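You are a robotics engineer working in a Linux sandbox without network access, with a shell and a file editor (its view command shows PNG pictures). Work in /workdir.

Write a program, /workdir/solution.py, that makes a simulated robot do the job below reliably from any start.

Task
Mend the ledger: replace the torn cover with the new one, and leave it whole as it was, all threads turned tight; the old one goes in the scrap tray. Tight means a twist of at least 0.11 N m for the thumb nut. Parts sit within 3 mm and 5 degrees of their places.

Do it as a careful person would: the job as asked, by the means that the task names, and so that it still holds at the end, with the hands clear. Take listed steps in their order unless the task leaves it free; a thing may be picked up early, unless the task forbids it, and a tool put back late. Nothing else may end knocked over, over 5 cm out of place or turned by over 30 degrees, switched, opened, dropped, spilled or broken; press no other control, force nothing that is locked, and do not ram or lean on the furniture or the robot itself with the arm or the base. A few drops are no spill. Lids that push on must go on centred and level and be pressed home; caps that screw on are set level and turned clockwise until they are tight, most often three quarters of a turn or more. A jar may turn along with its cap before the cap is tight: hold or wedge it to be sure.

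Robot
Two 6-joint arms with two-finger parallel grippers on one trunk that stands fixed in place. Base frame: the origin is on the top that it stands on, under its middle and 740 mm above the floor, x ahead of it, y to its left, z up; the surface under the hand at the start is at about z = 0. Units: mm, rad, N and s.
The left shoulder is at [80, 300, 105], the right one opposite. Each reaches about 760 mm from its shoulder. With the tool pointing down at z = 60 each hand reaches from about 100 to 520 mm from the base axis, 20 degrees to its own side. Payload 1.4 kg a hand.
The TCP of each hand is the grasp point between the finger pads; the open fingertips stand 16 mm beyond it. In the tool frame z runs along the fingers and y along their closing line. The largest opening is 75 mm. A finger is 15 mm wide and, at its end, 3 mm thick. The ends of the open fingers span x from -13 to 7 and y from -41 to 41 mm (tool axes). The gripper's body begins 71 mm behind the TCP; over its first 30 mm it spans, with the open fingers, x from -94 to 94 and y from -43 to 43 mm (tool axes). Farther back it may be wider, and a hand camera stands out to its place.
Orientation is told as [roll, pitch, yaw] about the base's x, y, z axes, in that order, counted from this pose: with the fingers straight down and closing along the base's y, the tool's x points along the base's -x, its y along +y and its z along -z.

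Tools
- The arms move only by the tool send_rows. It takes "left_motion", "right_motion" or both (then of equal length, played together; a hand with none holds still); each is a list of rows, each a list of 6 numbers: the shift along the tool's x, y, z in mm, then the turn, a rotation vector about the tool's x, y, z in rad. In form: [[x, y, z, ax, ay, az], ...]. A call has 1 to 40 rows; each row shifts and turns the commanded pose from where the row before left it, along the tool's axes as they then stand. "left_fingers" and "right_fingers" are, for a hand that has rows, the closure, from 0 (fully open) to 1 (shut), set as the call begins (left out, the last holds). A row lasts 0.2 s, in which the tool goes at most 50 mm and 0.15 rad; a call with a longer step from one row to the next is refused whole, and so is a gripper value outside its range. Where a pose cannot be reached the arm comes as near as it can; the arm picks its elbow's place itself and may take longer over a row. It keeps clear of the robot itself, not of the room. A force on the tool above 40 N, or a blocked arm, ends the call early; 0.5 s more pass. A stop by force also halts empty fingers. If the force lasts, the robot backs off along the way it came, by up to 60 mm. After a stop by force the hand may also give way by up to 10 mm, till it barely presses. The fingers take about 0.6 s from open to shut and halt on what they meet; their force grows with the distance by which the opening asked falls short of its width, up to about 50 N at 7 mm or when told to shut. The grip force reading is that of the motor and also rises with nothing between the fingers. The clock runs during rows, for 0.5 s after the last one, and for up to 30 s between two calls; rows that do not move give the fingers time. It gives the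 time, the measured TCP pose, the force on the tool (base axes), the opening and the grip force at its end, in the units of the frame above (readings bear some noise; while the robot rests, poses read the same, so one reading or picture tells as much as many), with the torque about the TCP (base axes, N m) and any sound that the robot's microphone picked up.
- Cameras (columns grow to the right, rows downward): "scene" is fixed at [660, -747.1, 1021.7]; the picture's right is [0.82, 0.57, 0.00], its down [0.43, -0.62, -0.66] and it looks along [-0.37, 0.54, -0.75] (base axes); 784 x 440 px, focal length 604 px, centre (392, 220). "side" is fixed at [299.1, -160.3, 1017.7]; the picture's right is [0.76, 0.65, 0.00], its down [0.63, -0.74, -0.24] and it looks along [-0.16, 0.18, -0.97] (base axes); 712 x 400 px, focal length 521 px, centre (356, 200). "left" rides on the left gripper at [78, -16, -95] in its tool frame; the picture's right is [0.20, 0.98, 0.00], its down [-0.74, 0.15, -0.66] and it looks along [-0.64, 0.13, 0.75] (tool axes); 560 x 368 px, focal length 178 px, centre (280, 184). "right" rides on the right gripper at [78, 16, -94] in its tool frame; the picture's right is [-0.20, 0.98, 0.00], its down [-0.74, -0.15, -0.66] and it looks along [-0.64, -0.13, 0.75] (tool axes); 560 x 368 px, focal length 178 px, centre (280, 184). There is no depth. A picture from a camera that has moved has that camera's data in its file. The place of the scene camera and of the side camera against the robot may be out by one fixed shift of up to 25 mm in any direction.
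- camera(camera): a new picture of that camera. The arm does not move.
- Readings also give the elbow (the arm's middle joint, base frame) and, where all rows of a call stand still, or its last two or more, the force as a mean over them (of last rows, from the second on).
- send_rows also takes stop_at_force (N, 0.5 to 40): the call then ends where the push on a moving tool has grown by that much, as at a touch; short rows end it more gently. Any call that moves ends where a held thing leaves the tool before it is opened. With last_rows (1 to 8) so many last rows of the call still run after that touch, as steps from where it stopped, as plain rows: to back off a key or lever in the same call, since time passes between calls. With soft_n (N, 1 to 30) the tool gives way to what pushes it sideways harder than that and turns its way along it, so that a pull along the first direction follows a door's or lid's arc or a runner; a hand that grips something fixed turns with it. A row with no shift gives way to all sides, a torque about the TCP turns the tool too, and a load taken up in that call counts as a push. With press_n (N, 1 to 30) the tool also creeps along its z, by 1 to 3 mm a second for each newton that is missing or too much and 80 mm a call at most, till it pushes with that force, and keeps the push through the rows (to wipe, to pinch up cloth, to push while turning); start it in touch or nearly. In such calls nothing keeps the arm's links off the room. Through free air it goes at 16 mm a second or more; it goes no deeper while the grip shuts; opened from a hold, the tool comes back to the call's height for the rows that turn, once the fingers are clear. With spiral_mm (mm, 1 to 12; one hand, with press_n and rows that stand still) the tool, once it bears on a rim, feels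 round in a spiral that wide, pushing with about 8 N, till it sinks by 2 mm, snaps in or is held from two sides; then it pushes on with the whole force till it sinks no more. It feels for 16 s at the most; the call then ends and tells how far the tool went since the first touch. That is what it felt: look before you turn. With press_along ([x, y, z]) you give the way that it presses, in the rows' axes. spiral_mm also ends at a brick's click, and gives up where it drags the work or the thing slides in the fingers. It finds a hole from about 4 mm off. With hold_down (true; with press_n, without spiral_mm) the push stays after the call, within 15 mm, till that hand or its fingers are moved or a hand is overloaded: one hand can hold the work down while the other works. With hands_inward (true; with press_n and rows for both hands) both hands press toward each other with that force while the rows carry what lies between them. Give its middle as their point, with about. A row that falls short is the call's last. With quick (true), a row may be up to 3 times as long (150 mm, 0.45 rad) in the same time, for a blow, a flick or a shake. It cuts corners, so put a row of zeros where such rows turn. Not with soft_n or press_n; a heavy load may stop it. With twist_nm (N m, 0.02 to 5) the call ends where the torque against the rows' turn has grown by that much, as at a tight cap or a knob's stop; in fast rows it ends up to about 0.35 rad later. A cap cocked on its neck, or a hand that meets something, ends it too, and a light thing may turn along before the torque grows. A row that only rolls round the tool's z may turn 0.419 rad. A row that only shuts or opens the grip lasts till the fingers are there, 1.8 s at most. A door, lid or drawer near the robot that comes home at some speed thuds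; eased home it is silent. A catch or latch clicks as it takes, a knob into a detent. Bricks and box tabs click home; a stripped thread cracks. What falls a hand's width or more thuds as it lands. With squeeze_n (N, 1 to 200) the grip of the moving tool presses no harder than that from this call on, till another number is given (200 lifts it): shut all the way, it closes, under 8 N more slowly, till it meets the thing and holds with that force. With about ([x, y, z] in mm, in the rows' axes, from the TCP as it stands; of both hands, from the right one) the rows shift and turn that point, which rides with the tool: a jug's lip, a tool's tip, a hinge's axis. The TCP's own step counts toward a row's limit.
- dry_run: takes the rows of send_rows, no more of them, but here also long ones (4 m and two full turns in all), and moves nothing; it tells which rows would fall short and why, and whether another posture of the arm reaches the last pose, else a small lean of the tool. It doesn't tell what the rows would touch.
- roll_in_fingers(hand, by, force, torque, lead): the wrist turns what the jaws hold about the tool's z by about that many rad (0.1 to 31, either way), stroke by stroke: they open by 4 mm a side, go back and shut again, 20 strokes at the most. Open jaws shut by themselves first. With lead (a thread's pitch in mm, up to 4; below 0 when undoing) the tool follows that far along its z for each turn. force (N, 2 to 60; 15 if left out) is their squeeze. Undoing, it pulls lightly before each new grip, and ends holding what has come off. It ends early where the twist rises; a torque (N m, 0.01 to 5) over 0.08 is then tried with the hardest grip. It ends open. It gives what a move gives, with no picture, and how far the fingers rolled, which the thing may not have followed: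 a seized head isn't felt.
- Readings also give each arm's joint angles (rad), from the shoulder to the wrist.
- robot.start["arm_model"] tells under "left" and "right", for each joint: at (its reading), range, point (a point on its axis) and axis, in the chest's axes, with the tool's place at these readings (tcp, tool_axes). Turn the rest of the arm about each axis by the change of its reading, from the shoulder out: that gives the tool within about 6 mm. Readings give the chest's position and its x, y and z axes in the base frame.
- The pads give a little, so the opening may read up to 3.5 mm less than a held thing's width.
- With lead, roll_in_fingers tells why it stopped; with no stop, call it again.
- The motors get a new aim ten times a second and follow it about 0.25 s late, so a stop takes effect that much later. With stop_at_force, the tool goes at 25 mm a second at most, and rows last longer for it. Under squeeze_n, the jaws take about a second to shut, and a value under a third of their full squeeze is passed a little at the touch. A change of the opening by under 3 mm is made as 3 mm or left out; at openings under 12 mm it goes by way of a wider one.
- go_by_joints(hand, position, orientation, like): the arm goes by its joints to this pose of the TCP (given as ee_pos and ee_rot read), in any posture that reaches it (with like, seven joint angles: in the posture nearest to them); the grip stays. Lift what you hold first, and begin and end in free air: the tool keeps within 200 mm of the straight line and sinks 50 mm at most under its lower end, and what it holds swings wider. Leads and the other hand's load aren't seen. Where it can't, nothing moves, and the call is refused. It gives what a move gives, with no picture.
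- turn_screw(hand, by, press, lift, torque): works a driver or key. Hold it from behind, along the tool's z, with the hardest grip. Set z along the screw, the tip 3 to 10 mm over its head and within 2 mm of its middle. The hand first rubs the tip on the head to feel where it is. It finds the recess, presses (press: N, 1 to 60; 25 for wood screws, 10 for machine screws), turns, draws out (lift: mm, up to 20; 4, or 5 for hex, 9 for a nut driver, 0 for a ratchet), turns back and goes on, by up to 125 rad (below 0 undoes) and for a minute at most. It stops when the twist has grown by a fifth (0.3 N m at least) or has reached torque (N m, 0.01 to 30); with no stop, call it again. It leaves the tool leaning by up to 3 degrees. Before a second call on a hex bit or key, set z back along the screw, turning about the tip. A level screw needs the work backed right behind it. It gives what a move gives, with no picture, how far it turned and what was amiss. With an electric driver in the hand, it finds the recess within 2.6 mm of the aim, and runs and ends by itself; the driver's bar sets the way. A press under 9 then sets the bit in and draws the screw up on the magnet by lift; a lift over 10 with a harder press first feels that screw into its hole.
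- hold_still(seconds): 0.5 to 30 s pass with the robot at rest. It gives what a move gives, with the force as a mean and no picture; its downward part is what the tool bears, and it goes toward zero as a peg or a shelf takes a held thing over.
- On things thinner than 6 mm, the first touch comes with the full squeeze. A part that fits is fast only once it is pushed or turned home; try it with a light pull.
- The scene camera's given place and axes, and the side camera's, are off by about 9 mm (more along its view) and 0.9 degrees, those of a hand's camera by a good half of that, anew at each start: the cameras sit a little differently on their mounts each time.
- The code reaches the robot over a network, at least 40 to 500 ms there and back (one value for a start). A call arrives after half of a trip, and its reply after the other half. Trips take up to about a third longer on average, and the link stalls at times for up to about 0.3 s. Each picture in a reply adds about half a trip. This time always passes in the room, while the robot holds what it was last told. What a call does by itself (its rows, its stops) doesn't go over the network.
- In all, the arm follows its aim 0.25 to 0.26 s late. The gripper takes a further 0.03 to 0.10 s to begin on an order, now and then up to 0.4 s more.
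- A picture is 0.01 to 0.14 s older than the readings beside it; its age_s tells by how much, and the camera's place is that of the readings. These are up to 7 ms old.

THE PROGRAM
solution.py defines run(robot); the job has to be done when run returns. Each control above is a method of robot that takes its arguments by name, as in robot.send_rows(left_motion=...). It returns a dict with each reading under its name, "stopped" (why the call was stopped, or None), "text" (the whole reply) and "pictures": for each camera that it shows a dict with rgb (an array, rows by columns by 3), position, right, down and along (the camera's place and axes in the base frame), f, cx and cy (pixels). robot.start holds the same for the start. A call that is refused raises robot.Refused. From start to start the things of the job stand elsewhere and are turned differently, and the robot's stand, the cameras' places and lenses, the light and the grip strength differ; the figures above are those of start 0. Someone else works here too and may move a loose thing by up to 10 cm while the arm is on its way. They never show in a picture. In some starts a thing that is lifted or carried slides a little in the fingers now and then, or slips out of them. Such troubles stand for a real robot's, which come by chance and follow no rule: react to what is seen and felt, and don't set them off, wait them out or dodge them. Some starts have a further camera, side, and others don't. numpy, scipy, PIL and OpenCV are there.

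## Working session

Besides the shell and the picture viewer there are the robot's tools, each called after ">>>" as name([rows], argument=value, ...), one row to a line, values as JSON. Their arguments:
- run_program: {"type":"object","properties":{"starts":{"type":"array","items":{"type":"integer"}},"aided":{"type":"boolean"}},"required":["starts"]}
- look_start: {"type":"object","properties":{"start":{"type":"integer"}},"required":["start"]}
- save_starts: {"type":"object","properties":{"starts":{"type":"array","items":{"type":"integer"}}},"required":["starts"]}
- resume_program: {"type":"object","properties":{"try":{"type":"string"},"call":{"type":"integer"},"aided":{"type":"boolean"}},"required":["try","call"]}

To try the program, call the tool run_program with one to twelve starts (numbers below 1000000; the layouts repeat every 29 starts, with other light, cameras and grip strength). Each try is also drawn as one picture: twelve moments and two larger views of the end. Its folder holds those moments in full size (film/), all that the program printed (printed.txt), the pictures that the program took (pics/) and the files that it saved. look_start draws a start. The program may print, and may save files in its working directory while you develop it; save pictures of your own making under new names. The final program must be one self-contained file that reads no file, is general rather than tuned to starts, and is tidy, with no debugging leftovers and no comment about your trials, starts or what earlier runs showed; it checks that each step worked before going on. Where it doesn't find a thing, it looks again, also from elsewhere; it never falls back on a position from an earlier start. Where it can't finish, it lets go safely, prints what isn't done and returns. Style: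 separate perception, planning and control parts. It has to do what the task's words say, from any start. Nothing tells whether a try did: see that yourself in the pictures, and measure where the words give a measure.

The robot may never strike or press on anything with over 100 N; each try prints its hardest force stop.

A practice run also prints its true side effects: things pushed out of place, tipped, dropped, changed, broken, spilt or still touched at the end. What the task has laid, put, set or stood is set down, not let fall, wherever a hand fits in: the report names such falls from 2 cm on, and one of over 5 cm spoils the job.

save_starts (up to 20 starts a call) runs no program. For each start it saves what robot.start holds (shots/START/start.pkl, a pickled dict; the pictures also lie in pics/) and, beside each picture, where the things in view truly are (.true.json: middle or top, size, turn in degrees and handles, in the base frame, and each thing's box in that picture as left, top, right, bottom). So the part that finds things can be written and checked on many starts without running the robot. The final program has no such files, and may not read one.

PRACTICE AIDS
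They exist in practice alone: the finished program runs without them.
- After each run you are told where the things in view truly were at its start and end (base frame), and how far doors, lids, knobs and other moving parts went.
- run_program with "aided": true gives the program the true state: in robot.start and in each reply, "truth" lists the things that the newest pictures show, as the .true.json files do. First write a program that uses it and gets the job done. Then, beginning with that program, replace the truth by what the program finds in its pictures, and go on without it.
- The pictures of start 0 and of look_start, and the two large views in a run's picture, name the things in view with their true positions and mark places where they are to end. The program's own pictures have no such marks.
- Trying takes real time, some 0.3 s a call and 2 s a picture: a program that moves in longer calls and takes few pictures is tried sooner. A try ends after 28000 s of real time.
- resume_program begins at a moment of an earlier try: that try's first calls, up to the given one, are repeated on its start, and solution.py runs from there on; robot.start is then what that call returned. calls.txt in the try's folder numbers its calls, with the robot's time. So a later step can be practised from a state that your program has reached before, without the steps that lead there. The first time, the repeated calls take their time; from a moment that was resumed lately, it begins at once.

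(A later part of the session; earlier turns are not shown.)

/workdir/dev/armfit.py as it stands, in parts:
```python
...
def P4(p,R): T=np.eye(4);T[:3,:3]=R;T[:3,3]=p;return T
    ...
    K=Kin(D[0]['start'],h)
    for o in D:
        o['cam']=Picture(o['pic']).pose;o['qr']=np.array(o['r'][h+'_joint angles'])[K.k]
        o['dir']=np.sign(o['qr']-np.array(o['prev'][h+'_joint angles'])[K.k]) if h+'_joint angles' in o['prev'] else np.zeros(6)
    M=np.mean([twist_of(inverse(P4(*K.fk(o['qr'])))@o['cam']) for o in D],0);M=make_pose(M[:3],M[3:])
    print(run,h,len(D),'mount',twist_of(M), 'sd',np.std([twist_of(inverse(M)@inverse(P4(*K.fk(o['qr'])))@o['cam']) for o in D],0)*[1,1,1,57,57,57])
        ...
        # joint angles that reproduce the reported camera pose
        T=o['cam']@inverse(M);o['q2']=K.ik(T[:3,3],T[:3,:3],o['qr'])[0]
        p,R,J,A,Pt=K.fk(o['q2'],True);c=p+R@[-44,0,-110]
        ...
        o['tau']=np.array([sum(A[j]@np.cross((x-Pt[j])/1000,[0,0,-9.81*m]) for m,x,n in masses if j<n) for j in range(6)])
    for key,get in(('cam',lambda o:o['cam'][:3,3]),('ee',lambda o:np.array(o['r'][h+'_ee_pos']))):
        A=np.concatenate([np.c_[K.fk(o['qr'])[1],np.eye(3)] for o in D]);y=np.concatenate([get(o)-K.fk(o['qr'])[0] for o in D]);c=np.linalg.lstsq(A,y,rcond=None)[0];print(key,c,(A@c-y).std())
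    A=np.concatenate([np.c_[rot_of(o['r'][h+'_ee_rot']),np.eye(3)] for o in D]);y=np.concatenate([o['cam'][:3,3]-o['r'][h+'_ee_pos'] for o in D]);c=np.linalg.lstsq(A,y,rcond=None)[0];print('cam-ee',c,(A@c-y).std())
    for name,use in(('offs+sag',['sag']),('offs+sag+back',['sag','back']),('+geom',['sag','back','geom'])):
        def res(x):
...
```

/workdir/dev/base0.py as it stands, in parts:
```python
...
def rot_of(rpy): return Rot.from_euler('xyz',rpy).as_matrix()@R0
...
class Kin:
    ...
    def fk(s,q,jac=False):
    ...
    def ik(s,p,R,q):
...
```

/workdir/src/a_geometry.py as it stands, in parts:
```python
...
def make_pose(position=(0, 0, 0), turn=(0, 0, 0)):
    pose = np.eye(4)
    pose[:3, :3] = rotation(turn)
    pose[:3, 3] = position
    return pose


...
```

```bash
cd /workdir; python3 - <<'E'
s=open('dev/armfit.py').read()
a=s.index("    for key,get in");b=s.index("    for name,use in")
s=s[:a]+s[b:]
s=s.replace("(('offs+sag',['sag']),('offs+sag+back',['sag','back']),('+geom',['sag','back','geom']))","(('offs+sag',['sag']),('offs+sag+back',['sag','back']))")
s=s.replace("o['q2']=K.ik(T[:3,3],T[:3,:3],o['qr'])[0]","o['q2']=K.ik(np.array(o['r'][h+'_ee_pos']),T[:3,:3],o['qr'])[0];o['dir']=np.tanh((K.ik(*cmds[o['i']],o['qr'])[0]-o['q2'])/.002)")
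s=s.replace("    for o in D:\n        o['cam']","""    L=pickle.load(open(f'runs/{run}/log.pkl','rb'));cmds={};C=P4(np.array(L[0][2][h+'_ee_pos']),rot_of(L[0][2][h+'_ee_rot']))
    for i,(n,kw,r) in enumerate(L):
        for row in kw.get(h+'_motion',[]): C=C@make_pose(row[:3],row[3:])
        cmds[i]=(C[:3,3].copy(),C[:3,:3].copy())
    for o in D:
        o['cam']""")
s=s.replace("M=make_pose(M[:3],M[3:])","M=make_pose([77.8,16.15*(1 if h=='right' else -1),-94.9],M[3:])")
s+="""        if 'back' not in use:
            dq=np.degrees([np.linalg.solve(K.fk(o['q2'],True)[2],np.r_[e[:3],np.radians(e[3:])]) for o,e in zip(D,res.E)]);print('   dq sd',dq.std(0),'corr with dir',np.array([np.corrcoef(dq[:,j],[o['dir'][j] for o in D])[0,1] for j in range(6)]))
            if h=='right' and run=='005_start1': print(np.c_[dq,[o['dir'] for o in D],[o['t'] for o in D]])
"""
open('dev/armfit.py','w').write(s)
E
time python3 dev/armfit.py | grep -v mount.*sd
```

```text
   offs+sag cost 1679 rms [0.64 0.67 0.49 0.3  0.29 0.19] offs [-0.69 -0.27  0.7   1.63  1.7  -2.05] mount [ 2.88 -1.14 -5.05] [0.2  0.21 0.16]
        sag [ 0.    0.02  0.04  1.01  0.49 -0.  ] back [0. 0. 0. 0. 0. 0.] 
   dq sd [0.11 0.52 0.72 0.6  0.11 0.16] corr with dir [-0.6   0.11  0.17  0.01 -0.23 -0.08]
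   offs+sag+back cost 1281 rms [0.51 0.61 0.47 0.31 0.29 0.14] offs [-0.6   0.09  0.2   1.57  1.7  -2.11] mount [ 3.   -0.54 -5.43] [0.24 0.2  0.14]
        sag [0.   0.01 0.08 0.97 0.36 0.  ] back [-0.14 -0.03 -0.01 -0.04 -0.06 -0.03] 
   offs+sag cost 758 rms [0.69 0.71 0.38 0.25 0.29 0.19] offs [ 0.16 -1.05 -1.1  -0.81  0.21  0.67] mount [ 1.85 -0.39 -1.95] [0.55 0.23 0.15]
        sag [ 0.    0.1   0.28  0.52  1.52 -0.02] back [0. 0. 0. 0. 0. 0.] 
   dq sd [0.28 0.39 0.5  0.36 0.32 0.34] corr with dir [-0.55 -0.3  -0.28 -0.16 -0.29 -0.58]
   offs+sag+back cost 496 rms [0.61 0.57 0.35 0.23 0.28 0.12] offs [ 0.13 -1.   -1.02 -0.68  0.21  0.6 ] mount [ 2.02 -0.59 -1.45] [0.53 0.22 0.13]
        sag [ 0.    0.1   0.23  0.53  0.36 -0.01] back [-0.13 -0.01  0.01 -0.01 -0.1  -0.11] 
   offs+sag cost 1150 rms [0.65 0.63 0.5  0.21 0.18 0.13] offs [-3.99  0.55 -0.1   4.68 -1.19  1.87] mount [-1.63  4.5  10.08] [-0.23  0.13  0.08]
        sag [ 0.   -0.01  0.13  0.94  0.7   0.01] back [0. 0. 0. 0. 0. 0.] 
   dq sd [0.15 0.29 0.43 0.33 0.16 0.15] corr with dir [-0.3  -0.06  0.25  0.34 -0.1  -0.09]
   offs+sag+back cost 1033 rms [0.61 0.63 0.48 0.22 0.17 0.11] offs [-3.92  0.59 -0.52  4.65 -1.18  1.82] mount [-1.6   4.82  9.9 ] [-0.21  0.13  0.08]
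        sag [ 0.   -0.    0.2   0.86  0.64  0.01] back [-0.1  -0.04 -0.01 -0.02 -0.03 -0.02] 
   offs+sag cost 1665 rms [0.67 0.82 1.13 0.4  0.26 0.17] offs [ 0.2  -1.65 -0.74 -0.59  1.24  2.53] mount [ 4.61  1.59 -1.82] [-0.17 -0.17 -0.23]
        sag [ 0.    0.2   0.25  0.82  1.42 -0.02] back [0. 0. 0. 0. 0. 0.] 
   dq sd [0.48 0.33 0.4  0.34 0.47 0.56] corr with dir [-0.7  -0.47 -0.16  0.07 -0.42 -0.46]
[[-0.31  0.09 -0.32  0.33 -0.25 -0.27  1.    0.08 -0.99  0.95 -0.89 -0.26  0.  ]
 [-0.71  0.26 -0.32  0.19 -0.73 -0.86  0.87 -1.    0.99  1.    0.83  1.    0.  ]
 [-0.53  0.14 -0.11  0.01 -0.61 -0.65  0.99 -0.99 -1.    1.    0.72 -0.07  0.  ]
 [-0.83  0.21 -0.32  0.16 -0.56 -0.76  1.    1.   -1.    0.24  0.56  1.    0.  ]
 [ 0.07 -0.03  0.11 -0.    0.06  0.17  1.    0.69  0.75  0.94  0.82 -0.62  0.  ]
 [-0.35  0.21 -0.18  0.12 -0.49 -0.59 -0.99 -0.57  0.99 -0.98 -0.93  0.85  0.  ]
 [ 0.81  0.15  0.04 -0.17  0.66  0.76 -0.6  -0.79  1.   -1.   -0.06  1.    0.  ]
 [-0.42  0.3  -0.39  0.27 -0.32 -0.36  1.    0.99 -0.99 -0.38  1.    1.    0.  ]
 [-0.45 -0.13 -0.12  0.03 -0.51 -0.38  0.85 -0.59 -1.    0.96  0.95 -0.72  0.  ]
 [-0.58  0.05  0.05 -0.08 -0.52 -0.77  0.98 -0.94  0.98  0.96  0.34  1.    0.  ]
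 [-0.6  -0.32  0.02  0.05 -0.28 -0.46  1.    0.97  0.96 -1.   -0.92  0.75  0.  ]
 [-0.23 -0.03 -0.12  0.17 -0.36 -0.42 -0.97 -1.    1.   -0.5   0.96  1.    0.  ]
 [-0.31 -0.49  0.18 -0.06 -0.27 -0.22  0.55 -0.33 -0.95  0.26  0.86 -0.83  0.  ]
 [-0.53 -0.46  0.33 -0.17 -0.26 -0.6   0.98  0.99 -1.    1.    0.83  1.    0.  ]
 [ 0.52  0.12  0.56 -0.45  0.61  0.84 -0.99  0.99 -1.    0.78 -0.91 -1.    1.  ]
 [-0.03 -0.81  0.64 -0.42 -0.16 -0.18 -0.95  0.86  1.   -1.   -1.    0.99  1.  ]
 [ 0.51 -0.28  0.98 -0.9   0.49  0.91 -0.83 -0.68  0.48 -0.72  0.94 -1.    1.  ]
 [ 0.37  0.11 -0.05  0.07  0.46  0.26 -0.96 -0.83  1.   -1.   -1.    0.95  1.  ]
 [-0.13 -0.73  1.02 -0.85  0.14 -0.17  0.94  0.99 -0.95  0.74 -0.97 -0.93  1.  ]
 [ 0.7   0.08 -0.09  0.08  0.86  0.76 -0.97  0.44  0.71  0.86 -0.17  0.91  1.  ]
 [-0.07 -0.66  0.69 -0.68  0.15  0.06  0.51  1.   -1.    0.83 -0.43 -1.    1.  ]
 [ 0.39 -0.2   0.5  -0.31  0.54  0.59 -0.1  -0.99  0.88 -0.48 -0.09 -1.    1.  ]
 [ 0.63  0.38  0.11 -0.09  0.49  0.45 -0.84 -0.86  0.99  0.92 -0.27  0.78  1.  ]
 [ 0.5  -0.35  0.5  -0.47  0.54  0.33  0.22  0.9  -0.8  -0.99 -0.45 -0.82  1.  ]
 [ 0.15 -0.49  0.64 -0.65  0.32  0.57  0.67  1.   -0.97  0.19 -0.68 -1.    1.  ]
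 [ 0.45  0.09 -0.03 -0.06  0.48  0.66 -0.88 -0.87  0.99 -0.96 -0.92 -0.99  1.  ]]
   offs+sag+back cost 1361 rms [0.52 0.68 1.11 0.37 0.24 0.15] offs [ 0.14 -1.59 -1.34 -0.76  1.2   2.46] mount [ 4.99  2.01 -2.55] [-0.23 -0.19 -0.26]
        sag [ 0.    0.19  0.4   0.73 -0.97 -0.01] back [-0.1   0.01  0.04  0.03 -0.19 -0.07] 
   offs+sag cost 1691 rms [0.86 0.94 0.8  0.29 0.29 0.18] offs [-1.52  1.13 -0.31  2.41 -0.45 -0.64] mount [-1.19 -0.01  8.96] [-0.18  0.32  0.33]
        sag [ 0.   -0.01  0.04  1.14  1.83 -0.01] back [0. 0. 0. 0. 0. 0.] 
   dq sd [0.29 0.37 0.53 0.4  0.33 0.26] corr with dir [-0.33  0.09  0.4   0.47  0.1   0.01]
   offs+sag+back cost 1243 rms [0.72 0.9  0.74 0.31 0.27 0.14] offs [-1.64  2.07 -1.8   2.36 -0.44 -0.59] mount [-1.19  1.09  7.9 ] [-0.15  0.32  0.33]
        sag [ 0.   -0.05  0.22  0.92 -0.52 -0.01] back [-0.17 -0.02  0.04  0.04 -0.11  0.01] 
   offs+sag cost 2367 rms [0.44 0.7  0.45 0.24 0.24 0.18] offs [ 2.36 -1.75  0.76 -4.14  1.01 -2.07] mount [-3.23 -3.28  8.58] [-0.37  0.28  0.3 ]
        sag [ 0.    0.11 -0.01  0.67  2.16  0.  ] back [0. 0. 0. 0. 0. 0.] 
   dq sd [0.27 0.35 0.49 0.4  0.28 0.35] corr with dir [ 0.34 -0.18 -0.04 -0.12  0.14  0.04]
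   offs+sag+back cost 2404 rms [0.44 0.7  0.44 0.24 0.23 0.17] offs [ 2.41 -1.67  0.84 -4.26  0.99 -2.04] mount [-3.19 -2.96  8.29] [-0.36  0.26  0.28]
        sag [ 0.    0.11 -0.02  0.64  2.37 -0.  ] back [-0.06  0.    0.02  0.02  0.03 -0.04] 
real	0m16.556s
user	0m16.480s
sys	0m0.155s
```

```bash
cd /workdir; ls; ls dev src runs; cat dev/base0.py; cat src/a_geometry.py
```

```text
dev
pics
runs
shots
solution.py
src
start0
view
dev:
armfit.py
base0.py
e1.py
e2.py
fit0.py
fitall.py
fitall.txt
fits.pkl
fits2.pkl
geom.py
layouts.py
mont.py
ov.py
tex.py

runs:
003_start0
004_start0
004_start12
004_start4
005_start1
005_start12
005_start4

src:
a_geometry.py
import numpy as np, pickle, time, os
from scipy.spatial.transform import Rotation as Rot
R0=np.diag([-1.,1,-1])
def rot_of(rpy): return Rot.from_euler('xyz',rpy).as_matrix()@R0
def rpy_of(R): return Rot.from_matrix(R@R0).as_euler('xyz')
def down(yaw,pitch=0,roll=0): return Rot.from_euler('z',yaw).as_matrix()@rot_of([roll,pitch,0])
class Bot:
    def __init__(s,robot):
        s.r=robot; s.last=robot.start; s.log=[('start',{},robot.start)]
        s.cmd={h:s.pose(h) for h in('left','right')}
    def pose(s,h): return np.array(s.last[h+'_ee_pos'],float),rot_of(s.last[h+'_ee_rot'])
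    def call(s,name,**k):
        r=getattr(s.r,name)(**k); s.log.append((name,k,r))
        if 'left_ee_pos' in r: s.last=r
        return r
    def rows(s,p0,Ra,p1,Rb,step=30,astep=0.12,n=None):
        rv=Rot.from_matrix(Ra.T@Rb).as_rotvec()
        n=n or int(max(1,np.ceil(np.linalg.norm(p1-p0)/step),np.ceil(np.linalg.norm(rv)/astep)))
        out=[];R=Ra
        for i in range(n):
            out.append([float(x) for x in np.r_[R.T@(p1-p0)/n,rv/n]]); R=R@Rot.from_rotvec(rv/n).as_matrix()
        return out
    def move(s,h,p,R,fingers=None,step=30,still=0,**k):
        p=np.array(p,float)
        rows=s.rows(*s.cmd[h],p,R,step)+[[0]*6]*still
        if fingers is not None: k[h+'_fingers']=fingers
        r=s.call('send_rows',**{h+'_motion':rows},**k)
        s.cmd[h]=(p,R)
        q,Q=s.pose(h)
        print(len(s.log)-1,'t',r['time'],h,'aim',p.round(1),'err',(q-p).round(1),np.degrees(Rot.from_matrix(Q@R.T).as_rotvec()).round(2),'F',r[h+'_contact_force'],'M',r[h+'_moment'],'w',r[h+'_gripper_width'],r[h+'_grasp_force'],r['stopped'],list(r['pictures']))
        return r
    def save(s):
        pickle.dump(s.log,open('log.pkl','wb'))
class Kin:
    def __init__(s,start,h):
        m=start['arm_model'][h]; k=[0,1,3,4,5,6]; s.k=k
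        s.q0=np.array(m['at'])[k]; s.rng=np.array(m['range'])[k]
        c=np.array(start['chest position'])
        s.pt=np.array(m['point'])[k]+c; s.ax=np.array(m['axis'])[k]; s.ax/=np.linalg.norm(s.ax,axis=1)[:,None]
        s.p=np.array(m['tcp'])+c; s.R=Rot.from_matrix(np.array(m['tool_axes']).T).as_matrix()
    def fk(s,q,jac=False):
        R=np.eye(3);t=np.zeros(3);A=[];P=[]
        for i in range(6):
            A.append(R@s.ax[i]);P.append(R@s.pt[i]+t)
            Q=Rot.from_rotvec(s.ax[i]*(q[i]-s.q0[i])).as_matrix()
            t=t+R@(s.pt[i]-Q@s.pt[i]);R=R@Q
        p=R@s.p+t;R=R@s.R
        if jac:
            A=np.array(A);P=np.array(P)
            return p,R,np.r_[np.cross(A,p-P).T,A.T],A,P
        return p,R
    def ik(s,p,R,q):
        q=np.array(q,float)
        for _ in range(60):
            a,B,J,_,_=s.fk(q,True)
            e=np.r_[(p-a)/300,Rot.from_matrix(R@B.T).as_rotvec()]
            if np.abs(e).max()<1e-5:break
            J=J.copy();J[:3]/=300
            d=np.linalg.solve(J.T@J+1e-4*np.eye(6),J.T@e)
            q+=d*min(1,0.4/np.abs(d).max())
        return q,np.abs(e).max()
import itertools
from dataclasses import dataclass

import cv2
import numpy as np
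from scipy import ndimage
from scipy.optimize import least_squares
from scipy.spatial.transform import Rotation


# =====================================================================================
# Geometry. Poses are 4 x 4 matrices, lengths are in mm, angles in rad.
# =====================================================================================

POINT_DOWN = np.diag([-1.0, 1.0, -1.0, 1.0])


def rotation(vector):
    return cv2.Rodrigues(np.asarray(vector, float))[0]


def rotation_vector(matrix):
    return Rotation.from_matrix(matrix[:3, :3]).as_rotvec()


def make_pose(position=(0, 0, 0), turn=(0, 0, 0)):
    pose = np.eye(4)
    pose[:3, :3] = rotation(turn)
    pose[:3, 3] = position
    return pose


def shift(x=0.0, y=0.0, z=0.0):
    return make_pose((x, y, z))


def flat_pose(x, y, z, yaw):
    return make_pose((x, y, z), (0, 0, yaw))


def down_pose(position, yaw):
    """A tool pose with the fingers straight down; at yaw 0 they close along the base's y."""
    return make_pose(position, (0, 0, yaw)) @ POINT_DOWN


def inverse(pose):
    out = np.eye(4)
    out[:3, :3] = pose[:3, :3].T
    out[:3, 3] = -pose[:3, :3].T @ pose[:3, 3]
    return out


def apply(pose, points):
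    return np.asarray(points, float) @ pose[:3, :3].T + pose[:3, 3]


def twist_of(pose):
    """The six numbers (shift, rotation vector) that make_pose turns into this pose."""
    return np.r_[pose[:3, 3], rotation_vector(pose)]


def yaw_of(pose):
    return float(np.arctan2(pose[1, 0], pose[0, 0]))


def tool_yaw(pose):
    return float(np.arctan2(-pose[1, 0], -pose[0, 0]))


def tilt_of(pose):
    return float(np.arccos(min(1.0, abs(pose[2, 2]))))


def wrap(angle):
    return (angle + np.pi) % (2 * np.pi) - np.pi


def heading(angle):
    return np.array([np.cos(angle), np.sin(angle), 0.0])


def blend(first, second, share):
    """The pose that lies this share of the way from the first to the second."""
    step = twist_of(inverse(first) @ second) * share
    return first @ make_pose(step[:3], step[3:])
```

```bash
cd /workdir; cat dev/fit0.py; cat dev/e2.py; cat dev/armfit.py
```

```text
exec(open('/workdir/src/a_geometry.py').read())
class Picture:
    def __init__(s,d):
        s.rgb=np.asarray(d['rgb'],np.float32); s.f,s.cx,s.cy=d['f'],d['cx'],d['cy']
        s.pose=np.eye(4); s.pose[:3,:3]=Rotation.from_matrix(np.array([d['right'],d['down'],d['along']]).T).as_matrix(); s.pose[:3,3]=d['position']
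        s.hidden=np.zeros(s.rgb.shape[:2],np.uint8); s.k1=0
    def project(s,P):
        z=np.maximum(P[...,2:],1e-3); n=P[...,:2]/z
        return s.f*n*(1+s.k1*(n**2).sum(-1,keepdims=True))+[s.cx-.5,s.cy-.5]
    def sample(s,uv):
        uv=uv.astype(np.float32); return cv2.remap(s.rgb,uv[...,0],uv[...,1],cv2.INTER_CUBIC,borderMode=cv2.BORDER_REPLICATE)
G=dict(bx0=-74.2,bx1=48.2,by=103.2,lx0=-54.7,lx1=28.7,ly0=-9.3,ly1=9.3,board=2.5,bar=56.5,nut=12.,nutz=25.5,hx=69.5,hy=70,hr=3.2)
GREEN=np.array([85,110,80.]);BLUE=np.array([60,85,140.]);BAR=np.array([70,75,105.]);BROWN=np.array([125,85,58.]);BBAR=np.array([105,72,60.]);GOLD=np.array([215,170,80.]);PAPER=np.array([215,205,180.])
def cover_edges(g,torn,nuts):
    E=[]
    def line(name,a,b,inside,col,ridge=False,normal=(0,0,1),step=7.):
        a,b=np.array(a,float),np.array(b,float);n=NS.setdefault((name,torn),max(2,int(np.linalg.norm(b-a)/step)))
        for k in range(n): E.append((name,a+(b-a)*(k+.5)/n,(b-a)/n,np.array(inside,float),col,ridge,np.array(normal,float)))
    def ring(name,c,r,col,n=14):
        for a in np.arange(n)*2*np.pi/n: E.append((name,np.array(c)+r*heading(a),heading(a+np.pi/2)*r*2*np.pi/n*0.5,-heading(a),col,False,np.array([0,0,1.])))
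    z=g['board'];face,bar=(BROWN,BBAR) if torn else (BLUE,BAR)
    line('b_fore',(g['bx0'],-18 if torn else -g['by']+3,z),(g['bx0'],g['by']-3,z),(1,0,0),GOLD-face,True)
    line('b_spine',(g['bx1'],-g['by']+3,z),(g['bx1'],g['by']-3,z),(-1,0,0),GOLD-face,True)
    line('b_top',(g['bx0']+3,g['by'],z),(g['bx1']-3,g['by'],z),(0,-1,0),GOLD-face,True)
    line('b_bot',(-6 if torn else g['bx0']+3,-g['by'],z),(g['bx1']-3,-g['by'],z),(0,1,0),GOLD-face,True)
    line('l_top',(g['lx0']+2,g['ly1'],z),(g['lx1']-2,g['ly1'],z),(0,-1,0),PAPER-face)
    line('l_bot',(g['lx0']+2,g['ly0'],z),(g['lx1']-2,g['ly0'],z),(0,1,0),PAPER-face)
    line('l_x0',(g['lx0'],-7,z),(g['lx0'],7,z),(1,0,0),PAPER-face,step=4)
    line('l_x1',(g['lx1'],-7,z),(g['lx1'],7,z),(-1,0,0),PAPER-face,step=4)
    line('o_fore',(-82.5,-110,z),(-82.5,110,z),(1,0,0),face-GREEN,normal=(1,0,0))
    line('o_top',(-80,112.5,z),(54,112.5,z),(0,-1,0),face-GREEN,normal=(0,-1,0))
    line('o_bot',(-80,-112.5,z),(54,-112.5,z),(0,1,0),face-GREEN,normal=(0,1,0))
    line('o_spine',(82.5,-110,12),(82.5,110,12),(-1,0,0),bar-GREEN,normal=(-1,0,0))
    line('o_bart',(59,112.5,12),(80,112.5,12),(0,-1,0),bar-GREEN,normal=(0,-1,0))
    line('o_barb',(59,-112.5,12),(80,-112.5,12),(0,1,0),bar-GREEN,normal=(0,1,0))
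    line('bar_in',(g['bar'],-110,12),(g['bar'],110,12),(1,0,0),bar*.5,normal=(-1,0,0))
    if not torn:
        line('u_spine',(82.5,-110,0),(82.5,110,0),(-1,0,0),bar*.6-GREEN,normal=(1,0,0))
        line('u_fore',(-82.5,-110,0),(-82.5,110,0),(1,0,0),face*.6-GREEN,normal=(-1,0,0))
        line('u_top',(-80,112.5,0),(80,112.5,0),(0,-1,0),face*.6-GREEN,normal=(0,1,0))
        line('u_bot',(-80,-112.5,0),(80,-112.5,0),(0,1,0),face*.6-GREEN,normal=(0,-1,0))
    for y in(-1,1):
        if nuts: ring('nut',(g['hx'],y*g['hy'],g['nutz']),g['nut'],GOLD-bar)
        else: ring('hole',(g['hx'],y*g['hy'],12),g['hr'],-bar,8)
    names=np.array([e[0] for e in E]);A=[np.array([e[i] for e in E]) for i in range(1,7)]
    boxes=[((g['bar'],-112.5,0),(82.5,112.5,12))]+([((58,y-11,12),(81,y+11,25)) for y in(-70,70)] if nuts else [])
    return dict(name=names,P=A[0],T=A[1],S=A[2],W=A[3]/np.linalg.norm(A[3],axis=1)[:,None],ridge=A[4],N=A[5],boxes=boxes)
NS={}
def visible(m,pic,X):
    eye=inverse(X)[:3,3];D=eye-m['P'];Dn=D/np.linalg.norm(D,axis=1)[:,None]
    ok=(Dn*m['N']).sum(1)>0.02
    for lo,hi in m['boxes']:
        with np.errstate(divide='ignore',invalid='ignore'):
            a=(np.array(lo)+.3-m['P'])/D;b=(np.array(hi)-.3-m['P'])/D
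        t0=np.minimum(a,b).max(1);t1=np.maximum(a,b).min(1)
        ok&=~((t1>t0)&(t1>0))
    C=apply(X,m['P']);uv=pic.project(C);h,w=pic.hidden.shape
    ok&=(C[:,2]>20)&(uv[:,0]>3)&(uv[:,0]<w-4)&(uv[:,1]>3)&(uv[:,1]<h-4)
    i=np.clip(uv,0,[w-1,h-1]).astype(int);ok&=pic.hidden[i[:,1],i[:,0]]==0
    return ok
def search(m,pic,X,reach):
    idx=np.flatnonzero(visible(m,pic,X))
    P=m['P'][idx];uv=pic.project(apply(X,P));t=pic.project(apply(X,P+m['T'][idx]*.5))-pic.project(apply(X,P-m['T'][idx]*.5))
    n=t[:,::-1]*[1,-1];n/=np.linalg.norm(n,axis=1)[:,None]+1e-9
    n*=np.sign(((pic.project(apply(X,P+m['S'][idx]*.1))-uv)*n).sum(1))[:,None]
    off=np.arange(-reach-4,reach+4.01,.5);al=np.linspace(-.4,.4,5)
    pts=uv[:,None,None]+off[None,:,None,None]*n[:,None,None]+al[None,None,:,None]*t[:,None,None]
    c=pic.sample(pts.reshape(len(idx),-1,2)).reshape(len(idx),len(off),len(al),3).mean(2)
    sig=np.einsum('nlc,nc->nl',c,m['W'][idx]);lum=ndimage.uniform_filter1d(c.mean(2),13,axis=1)+25
    r=np.where(m['ridge'][idx,None],-ndimage.gaussian_filter1d(sig,2.0,axis=1,order=2)*8,ndimage.gaussian_filter1d(sig,1.5,axis=1,order=1)*4)/lum
    pk=np.zeros_like(r,bool);pk[:,8:-8]=(r[:,8:-8]>r[:,7:-9])&(r[:,8:-8]>=r[:,9:-7])&(r[:,8:-8]>0.04)
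    sc=np.where(pk,r,0);k=np.argsort(-sc,axis=1)[:,:3];k=np.clip(k,1,len(off)-2);g=lambda a,j:np.take_along_axis(a,j,1)
    s=g(sc,k);d=off[k]+.5*.5*(g(r,k-1)-g(r,k+1))/np.minimum(g(r,k-1)-2*g(r,k)+g(r,k+1),-1e-9)*(s>0)
    return idx,n,(uv*n).sum(1)[:,None]+d,s
def jac(pic,X,P,n):
    C=apply(X,P);z=C[:,2:];g=pic.f*np.c_[n/z,-(n*C[:,:2]).sum(1,keepdims=True)/z**2]
    return np.c_[g,np.cross(C,g)]
def fit(m,pic,X0,stages=((30,(14,9,6,4,3)),(10,(4,3,2)),(4,(1.5,1,.7)),(3,(.7,.6,.6))),prior=(15,.06)):
    X=X0.copy();Pi=np.diag([prior[0]**-2]*3+[prior[1]**-2]*3)
    for reach,sigmas in stages:
        idx,n,c,s=search(m,pic,X,reach)
        for sg in sigmas:
            for _ in range(3):
                e=c-(pic.project(apply(X,m['P'][idx]))*n).sum(1)[:,None]
                w=np.minimum(s,.3)*np.exp(-.5*(e/sg)**2);w=w/(w.sum(1,keepdims=True)+.03)
                J=jac(pic,X,m['P'][idx],n);W=w.sum(1);res=(w*e).sum(1)/(W+1e-9)
                H=(J.T*W)@J/sg**2
                d=np.linalg.solve(H+Pi,J.T@(W*res)/sg**2-Pi@twist_of(X@inverse(X0)))
                X=make_pose(d[:3],d[3:])@X
    return X,dict(idx=idx,n=n,c=(pic.project(apply(X,m['P'][idx]))*n).sum(1)+res,W=W,res=res,H=H)
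def hand_mask(pic,hand,width):
    cam=np.eye(4);sg=1 if hand=='left' else -1
    r=np.array([.2035*sg,.979,0]);a=np.array([-.643,.1337*sg,.754]);cam[:3,:3]=Rotation.from_matrix(np.array([r,np.cross(a,r),a]).T).as_matrix();cam[:3,3]=[77.5,-16*sg,-95]
    for s in(-1,1):
        P=np.array([[8,0,17],[8,4,17],[-14,0,17],[-14,4,17],[14,0,-50],[14,30,-50],[-60,0,-60],[-60,30,-60],[14,30,-75],[14,0,-75]],float);P[:,1]=(P[:,1]+width/2)*s
        cv2.fillConvexPoly(pic.hidden,cv2.convexHull(pic.project(apply(inverse(cam),P)).astype(np.int32)),1)
    pic.hidden[275:,140:420]=1
    pic.hidden=cv2.dilate(pic.hidden,np.ones((11,11),np.uint8))
def draw(m,pic,X,info,S=2):
    im=cv2.resize(np.clip(pic.rgb,0,255).astype(np.uint8)[:,:,::-1].copy(),None,fx=S,fy=S,interpolation=cv2.INTER_CUBIC)
    uv=pic.project(apply(X,m['P'][info['idx']]))
    for p,w in zip(uv,info['W']): cv2.circle(im,tuple(np.int32(((p+.5)*S-.5)*8)),10,(0,255,0) if w>.4 else (0,0,255),-1,cv2.LINE_AA,3)
    cs,_=cv2.findContours(cv2.resize(pic.hidden,None,fx=S,fy=S,interpolation=0),0,1);cv2.drawContours(im,cs,-1,(255,0,255),1)
    return im
def run(robot):
    np.set_printoptions(suppress=True)
    b=Bot(robot); rng=np.random.default_rng(1)
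    try:
        for h,name,n in (('left','torn cover',26),('right','new cover',14),('right','torn cover',12)):
            K=Kin(robot.start,h); base=K.pt[0]
            home=b.cmd[h]
            b.move(h,home[0]+[-40,0,15],home[1],fingers=0.6)
            k=0
            while k<n:
                c=np.array([t for t in b.last['truth'] if t['name']==name][0]['centre'])
                rad=np.arctan2(*(c-base)[1::-1])
                yaw=rad+rng.uniform(-1.5,1.5)
                R=down(yaw,rng.uniform(-0.15,0.3),rng.uniform(-0.15,0.15))
                p=c+np.r_[rng.uniform(-50,50,2),0]-15*np.array([np.cos(yaw),np.sin(yaw),0]); p[2]=rng.uniform(90,165)
                if p[1]<-300: p[2]=max(p[2],140)
                q=np.array(b.last[h+'_joint angles'])[K.k];ok=True
                for u in (.25,.5,.75,1):
                    q,e=K.ik(b.cmd[h][0]*(1-u)+p*u,b.cmd[h][1]@Rot.from_rotvec(u*Rot.from_matrix(b.cmd[h][1].T@R).as_rotvec()).as_matrix(),q)
                    if e>1e-3 or (q<K.rng[:,0]+.04).any() or (q>K.rng[:,1]-.04).any(): ok=False;break
                if not ok: continue
                k+=1
                b.move(h,p,R,still=3)
                b.move(h,p,R)
                b.call('camera',camera=h)
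            b.move(h,home[0]+[-40,0,15],home[1])
            b.move(h,*home)
    finally: b.save()
import sys,pickle,time; sys.path.insert(0,'dev')
from fit0 import *
from base0 import Kin,rot_of
np.set_printoptions(suppress=True,precision=2,linewidth=220)
F=pickle.load(open('dev/fits2.pkl','rb'))
def P4(p,R): T=np.eye(4);T[:3,:3]=R;T[:3,3]=p;return T
for run in('005_start4','005_start1','005_start12'):
  for h in('left','right'):
    D=[o for o in F if o['run']==run and o['h']==h and o['q']>.78]
    K=Kin(D[0]['start'],h)
    L=pickle.load(open(f'runs/{run}/log.pkl','rb'));cmds={};C=P4(np.array(L[0][2][h+'_ee_pos']),rot_of(L[0][2][h+'_ee_rot']))
    for i,(n,kw,r) in enumerate(L):
        for row in kw.get(h+'_motion',[]): C=C@make_pose(row[:3],row[3:])
        cmds[i]=(C[:3,3].copy(),C[:3,:3].copy())
    for o in D:
        o['cam']=Picture(o['pic']).pose;o['qr']=np.array(o['r'][h+'_joint angles'])[K.k]
        o['dir']=np.sign(o['qr']-np.array(o['prev'][h+'_joint angles'])[K.k]) if h+'_joint angles' in o['prev'] else np.zeros(6)
    M=np.mean([twist_of(inverse(P4(*K.fk(o['qr'])))@o['cam']) for o in D],0);M=make_pose([77.8,16.15*(1 if h=='right' else -1),-94.9],M[3:])
    print(run,h,len(D),'mount',twist_of(M), 'sd',np.std([twist_of(inverse(M)@inverse(P4(*K.fk(o['qr'])))@o['cam']) for o in D],0)*[1,1,1,57,57,57])
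    for o in D:
        # joint angles that reproduce the reported camera pose
        T=o['cam']@inverse(M);o['q2']=K.ik(np.array(o['r'][h+'_ee_pos']),T[:3,:3],o['qr'])[0];o['dir']=np.tanh((K.ik(*cmds[o['i']],o['qr'])[0]-o['q2'])/.002)
        p,R,J,A,Pt=K.fk(o['q2'],True);c=p+R@[-44,0,-110]
        masses=[(1.2,(Pt[1]+Pt[2])/2,2),(1.0,(Pt[2]+Pt[3])/2,3),(.5,Pt[4],4),(.4,Pt[5],5),(.7,c,6)]
        o['tau']=np.array([sum(A[j]@np.cross((x-Pt[j])/1000,[0,0,-9.81*m]) for m,x,n in masses if j<n) for j in range(6)])
    for name,use in(('offs+sag',['sag']),('offs+sag+back',['sag','back'])):
        def res(x):
            out=[];E=[]
            for o in D:
                q=o['q2']+x[:6]+('sag' in use)*x[18:24]*o['tau']+('back' in use)*x[24:30]*o['dir']
                if 'geom' in use: q=q+x[30:36]*np.sin(o['q2'])+x[36:42]*np.cos(o['q2'])
                C=P4(*K.fk(q))@M@make_pose(x[6:9],x[9:12]);k=12 if o['t'] else 15
                O=o['O']@flat_pose(x[k],x[k+1],0,x[k+2]);e=twist_of(o['X']@inverse(O)@C)
                S=np.linalg.inv(o['H'])*.3+np.diag([.15**2]*3+[.0008**2]*3)
                out.append(np.linalg.solve(np.linalg.cholesky(S),e))
                Ct=O@inverse(o['X']);tp=inverse(M)[:3,3];E.append(np.r_[apply(Ct,tp)-apply(C,tp),np.degrees(rotation_vector(Ct@inverse(C)))])
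            res.E=np.array(E)
            return np.r_[np.concatenate(out),x/np.r_[[.05]*6,[4]*3,[.008]*3,[.4,.4,.006]*2,[.02]*6,[.01]*6,[.02]*12]]
        x=np.zeros(42)
        for it in range(5):
            r=res(x);J=np.array([(res(x+1e-5*e)-r)/1e-5 for e in np.eye(42)]).T
            w=1/np.sqrt(1+(r/4)**2) if it>1 else np.ones(len(r))
            x-=np.linalg.solve((J.T*w)@J,J.T@(w*r))
        cost=(res(x)**2).sum()
        print('  ',name,'cost',round(cost),'rms',res.E.std(0),'offs',np.degrees(x[:6]),'mount',x[6:9],np.degrees(x[9:12]))
        if use: print('        sag',np.degrees(x[18:24]),'back',np.degrees(x[24:30]),np.degrees(x[30:]) if 'geom' in use else '')
        if 'back' not in use:
            dq=np.degrees([np.linalg.solve(K.fk(o['q2'],True)[2],np.r_[e[:3],np.radians(e[3:])]) for o,e in zip(D,res.E)]);print('   dq sd',dq.std(0),'corr with dir',np.array([np.corrcoef(dq[:,j],[o['dir'][j] for o in D])[0,1] for j in range(6)]))
            if h=='right' and run=='005_start1': print(np.c_[dq,[o['dir'] for o in D],[o['t'] for o in D]])
```

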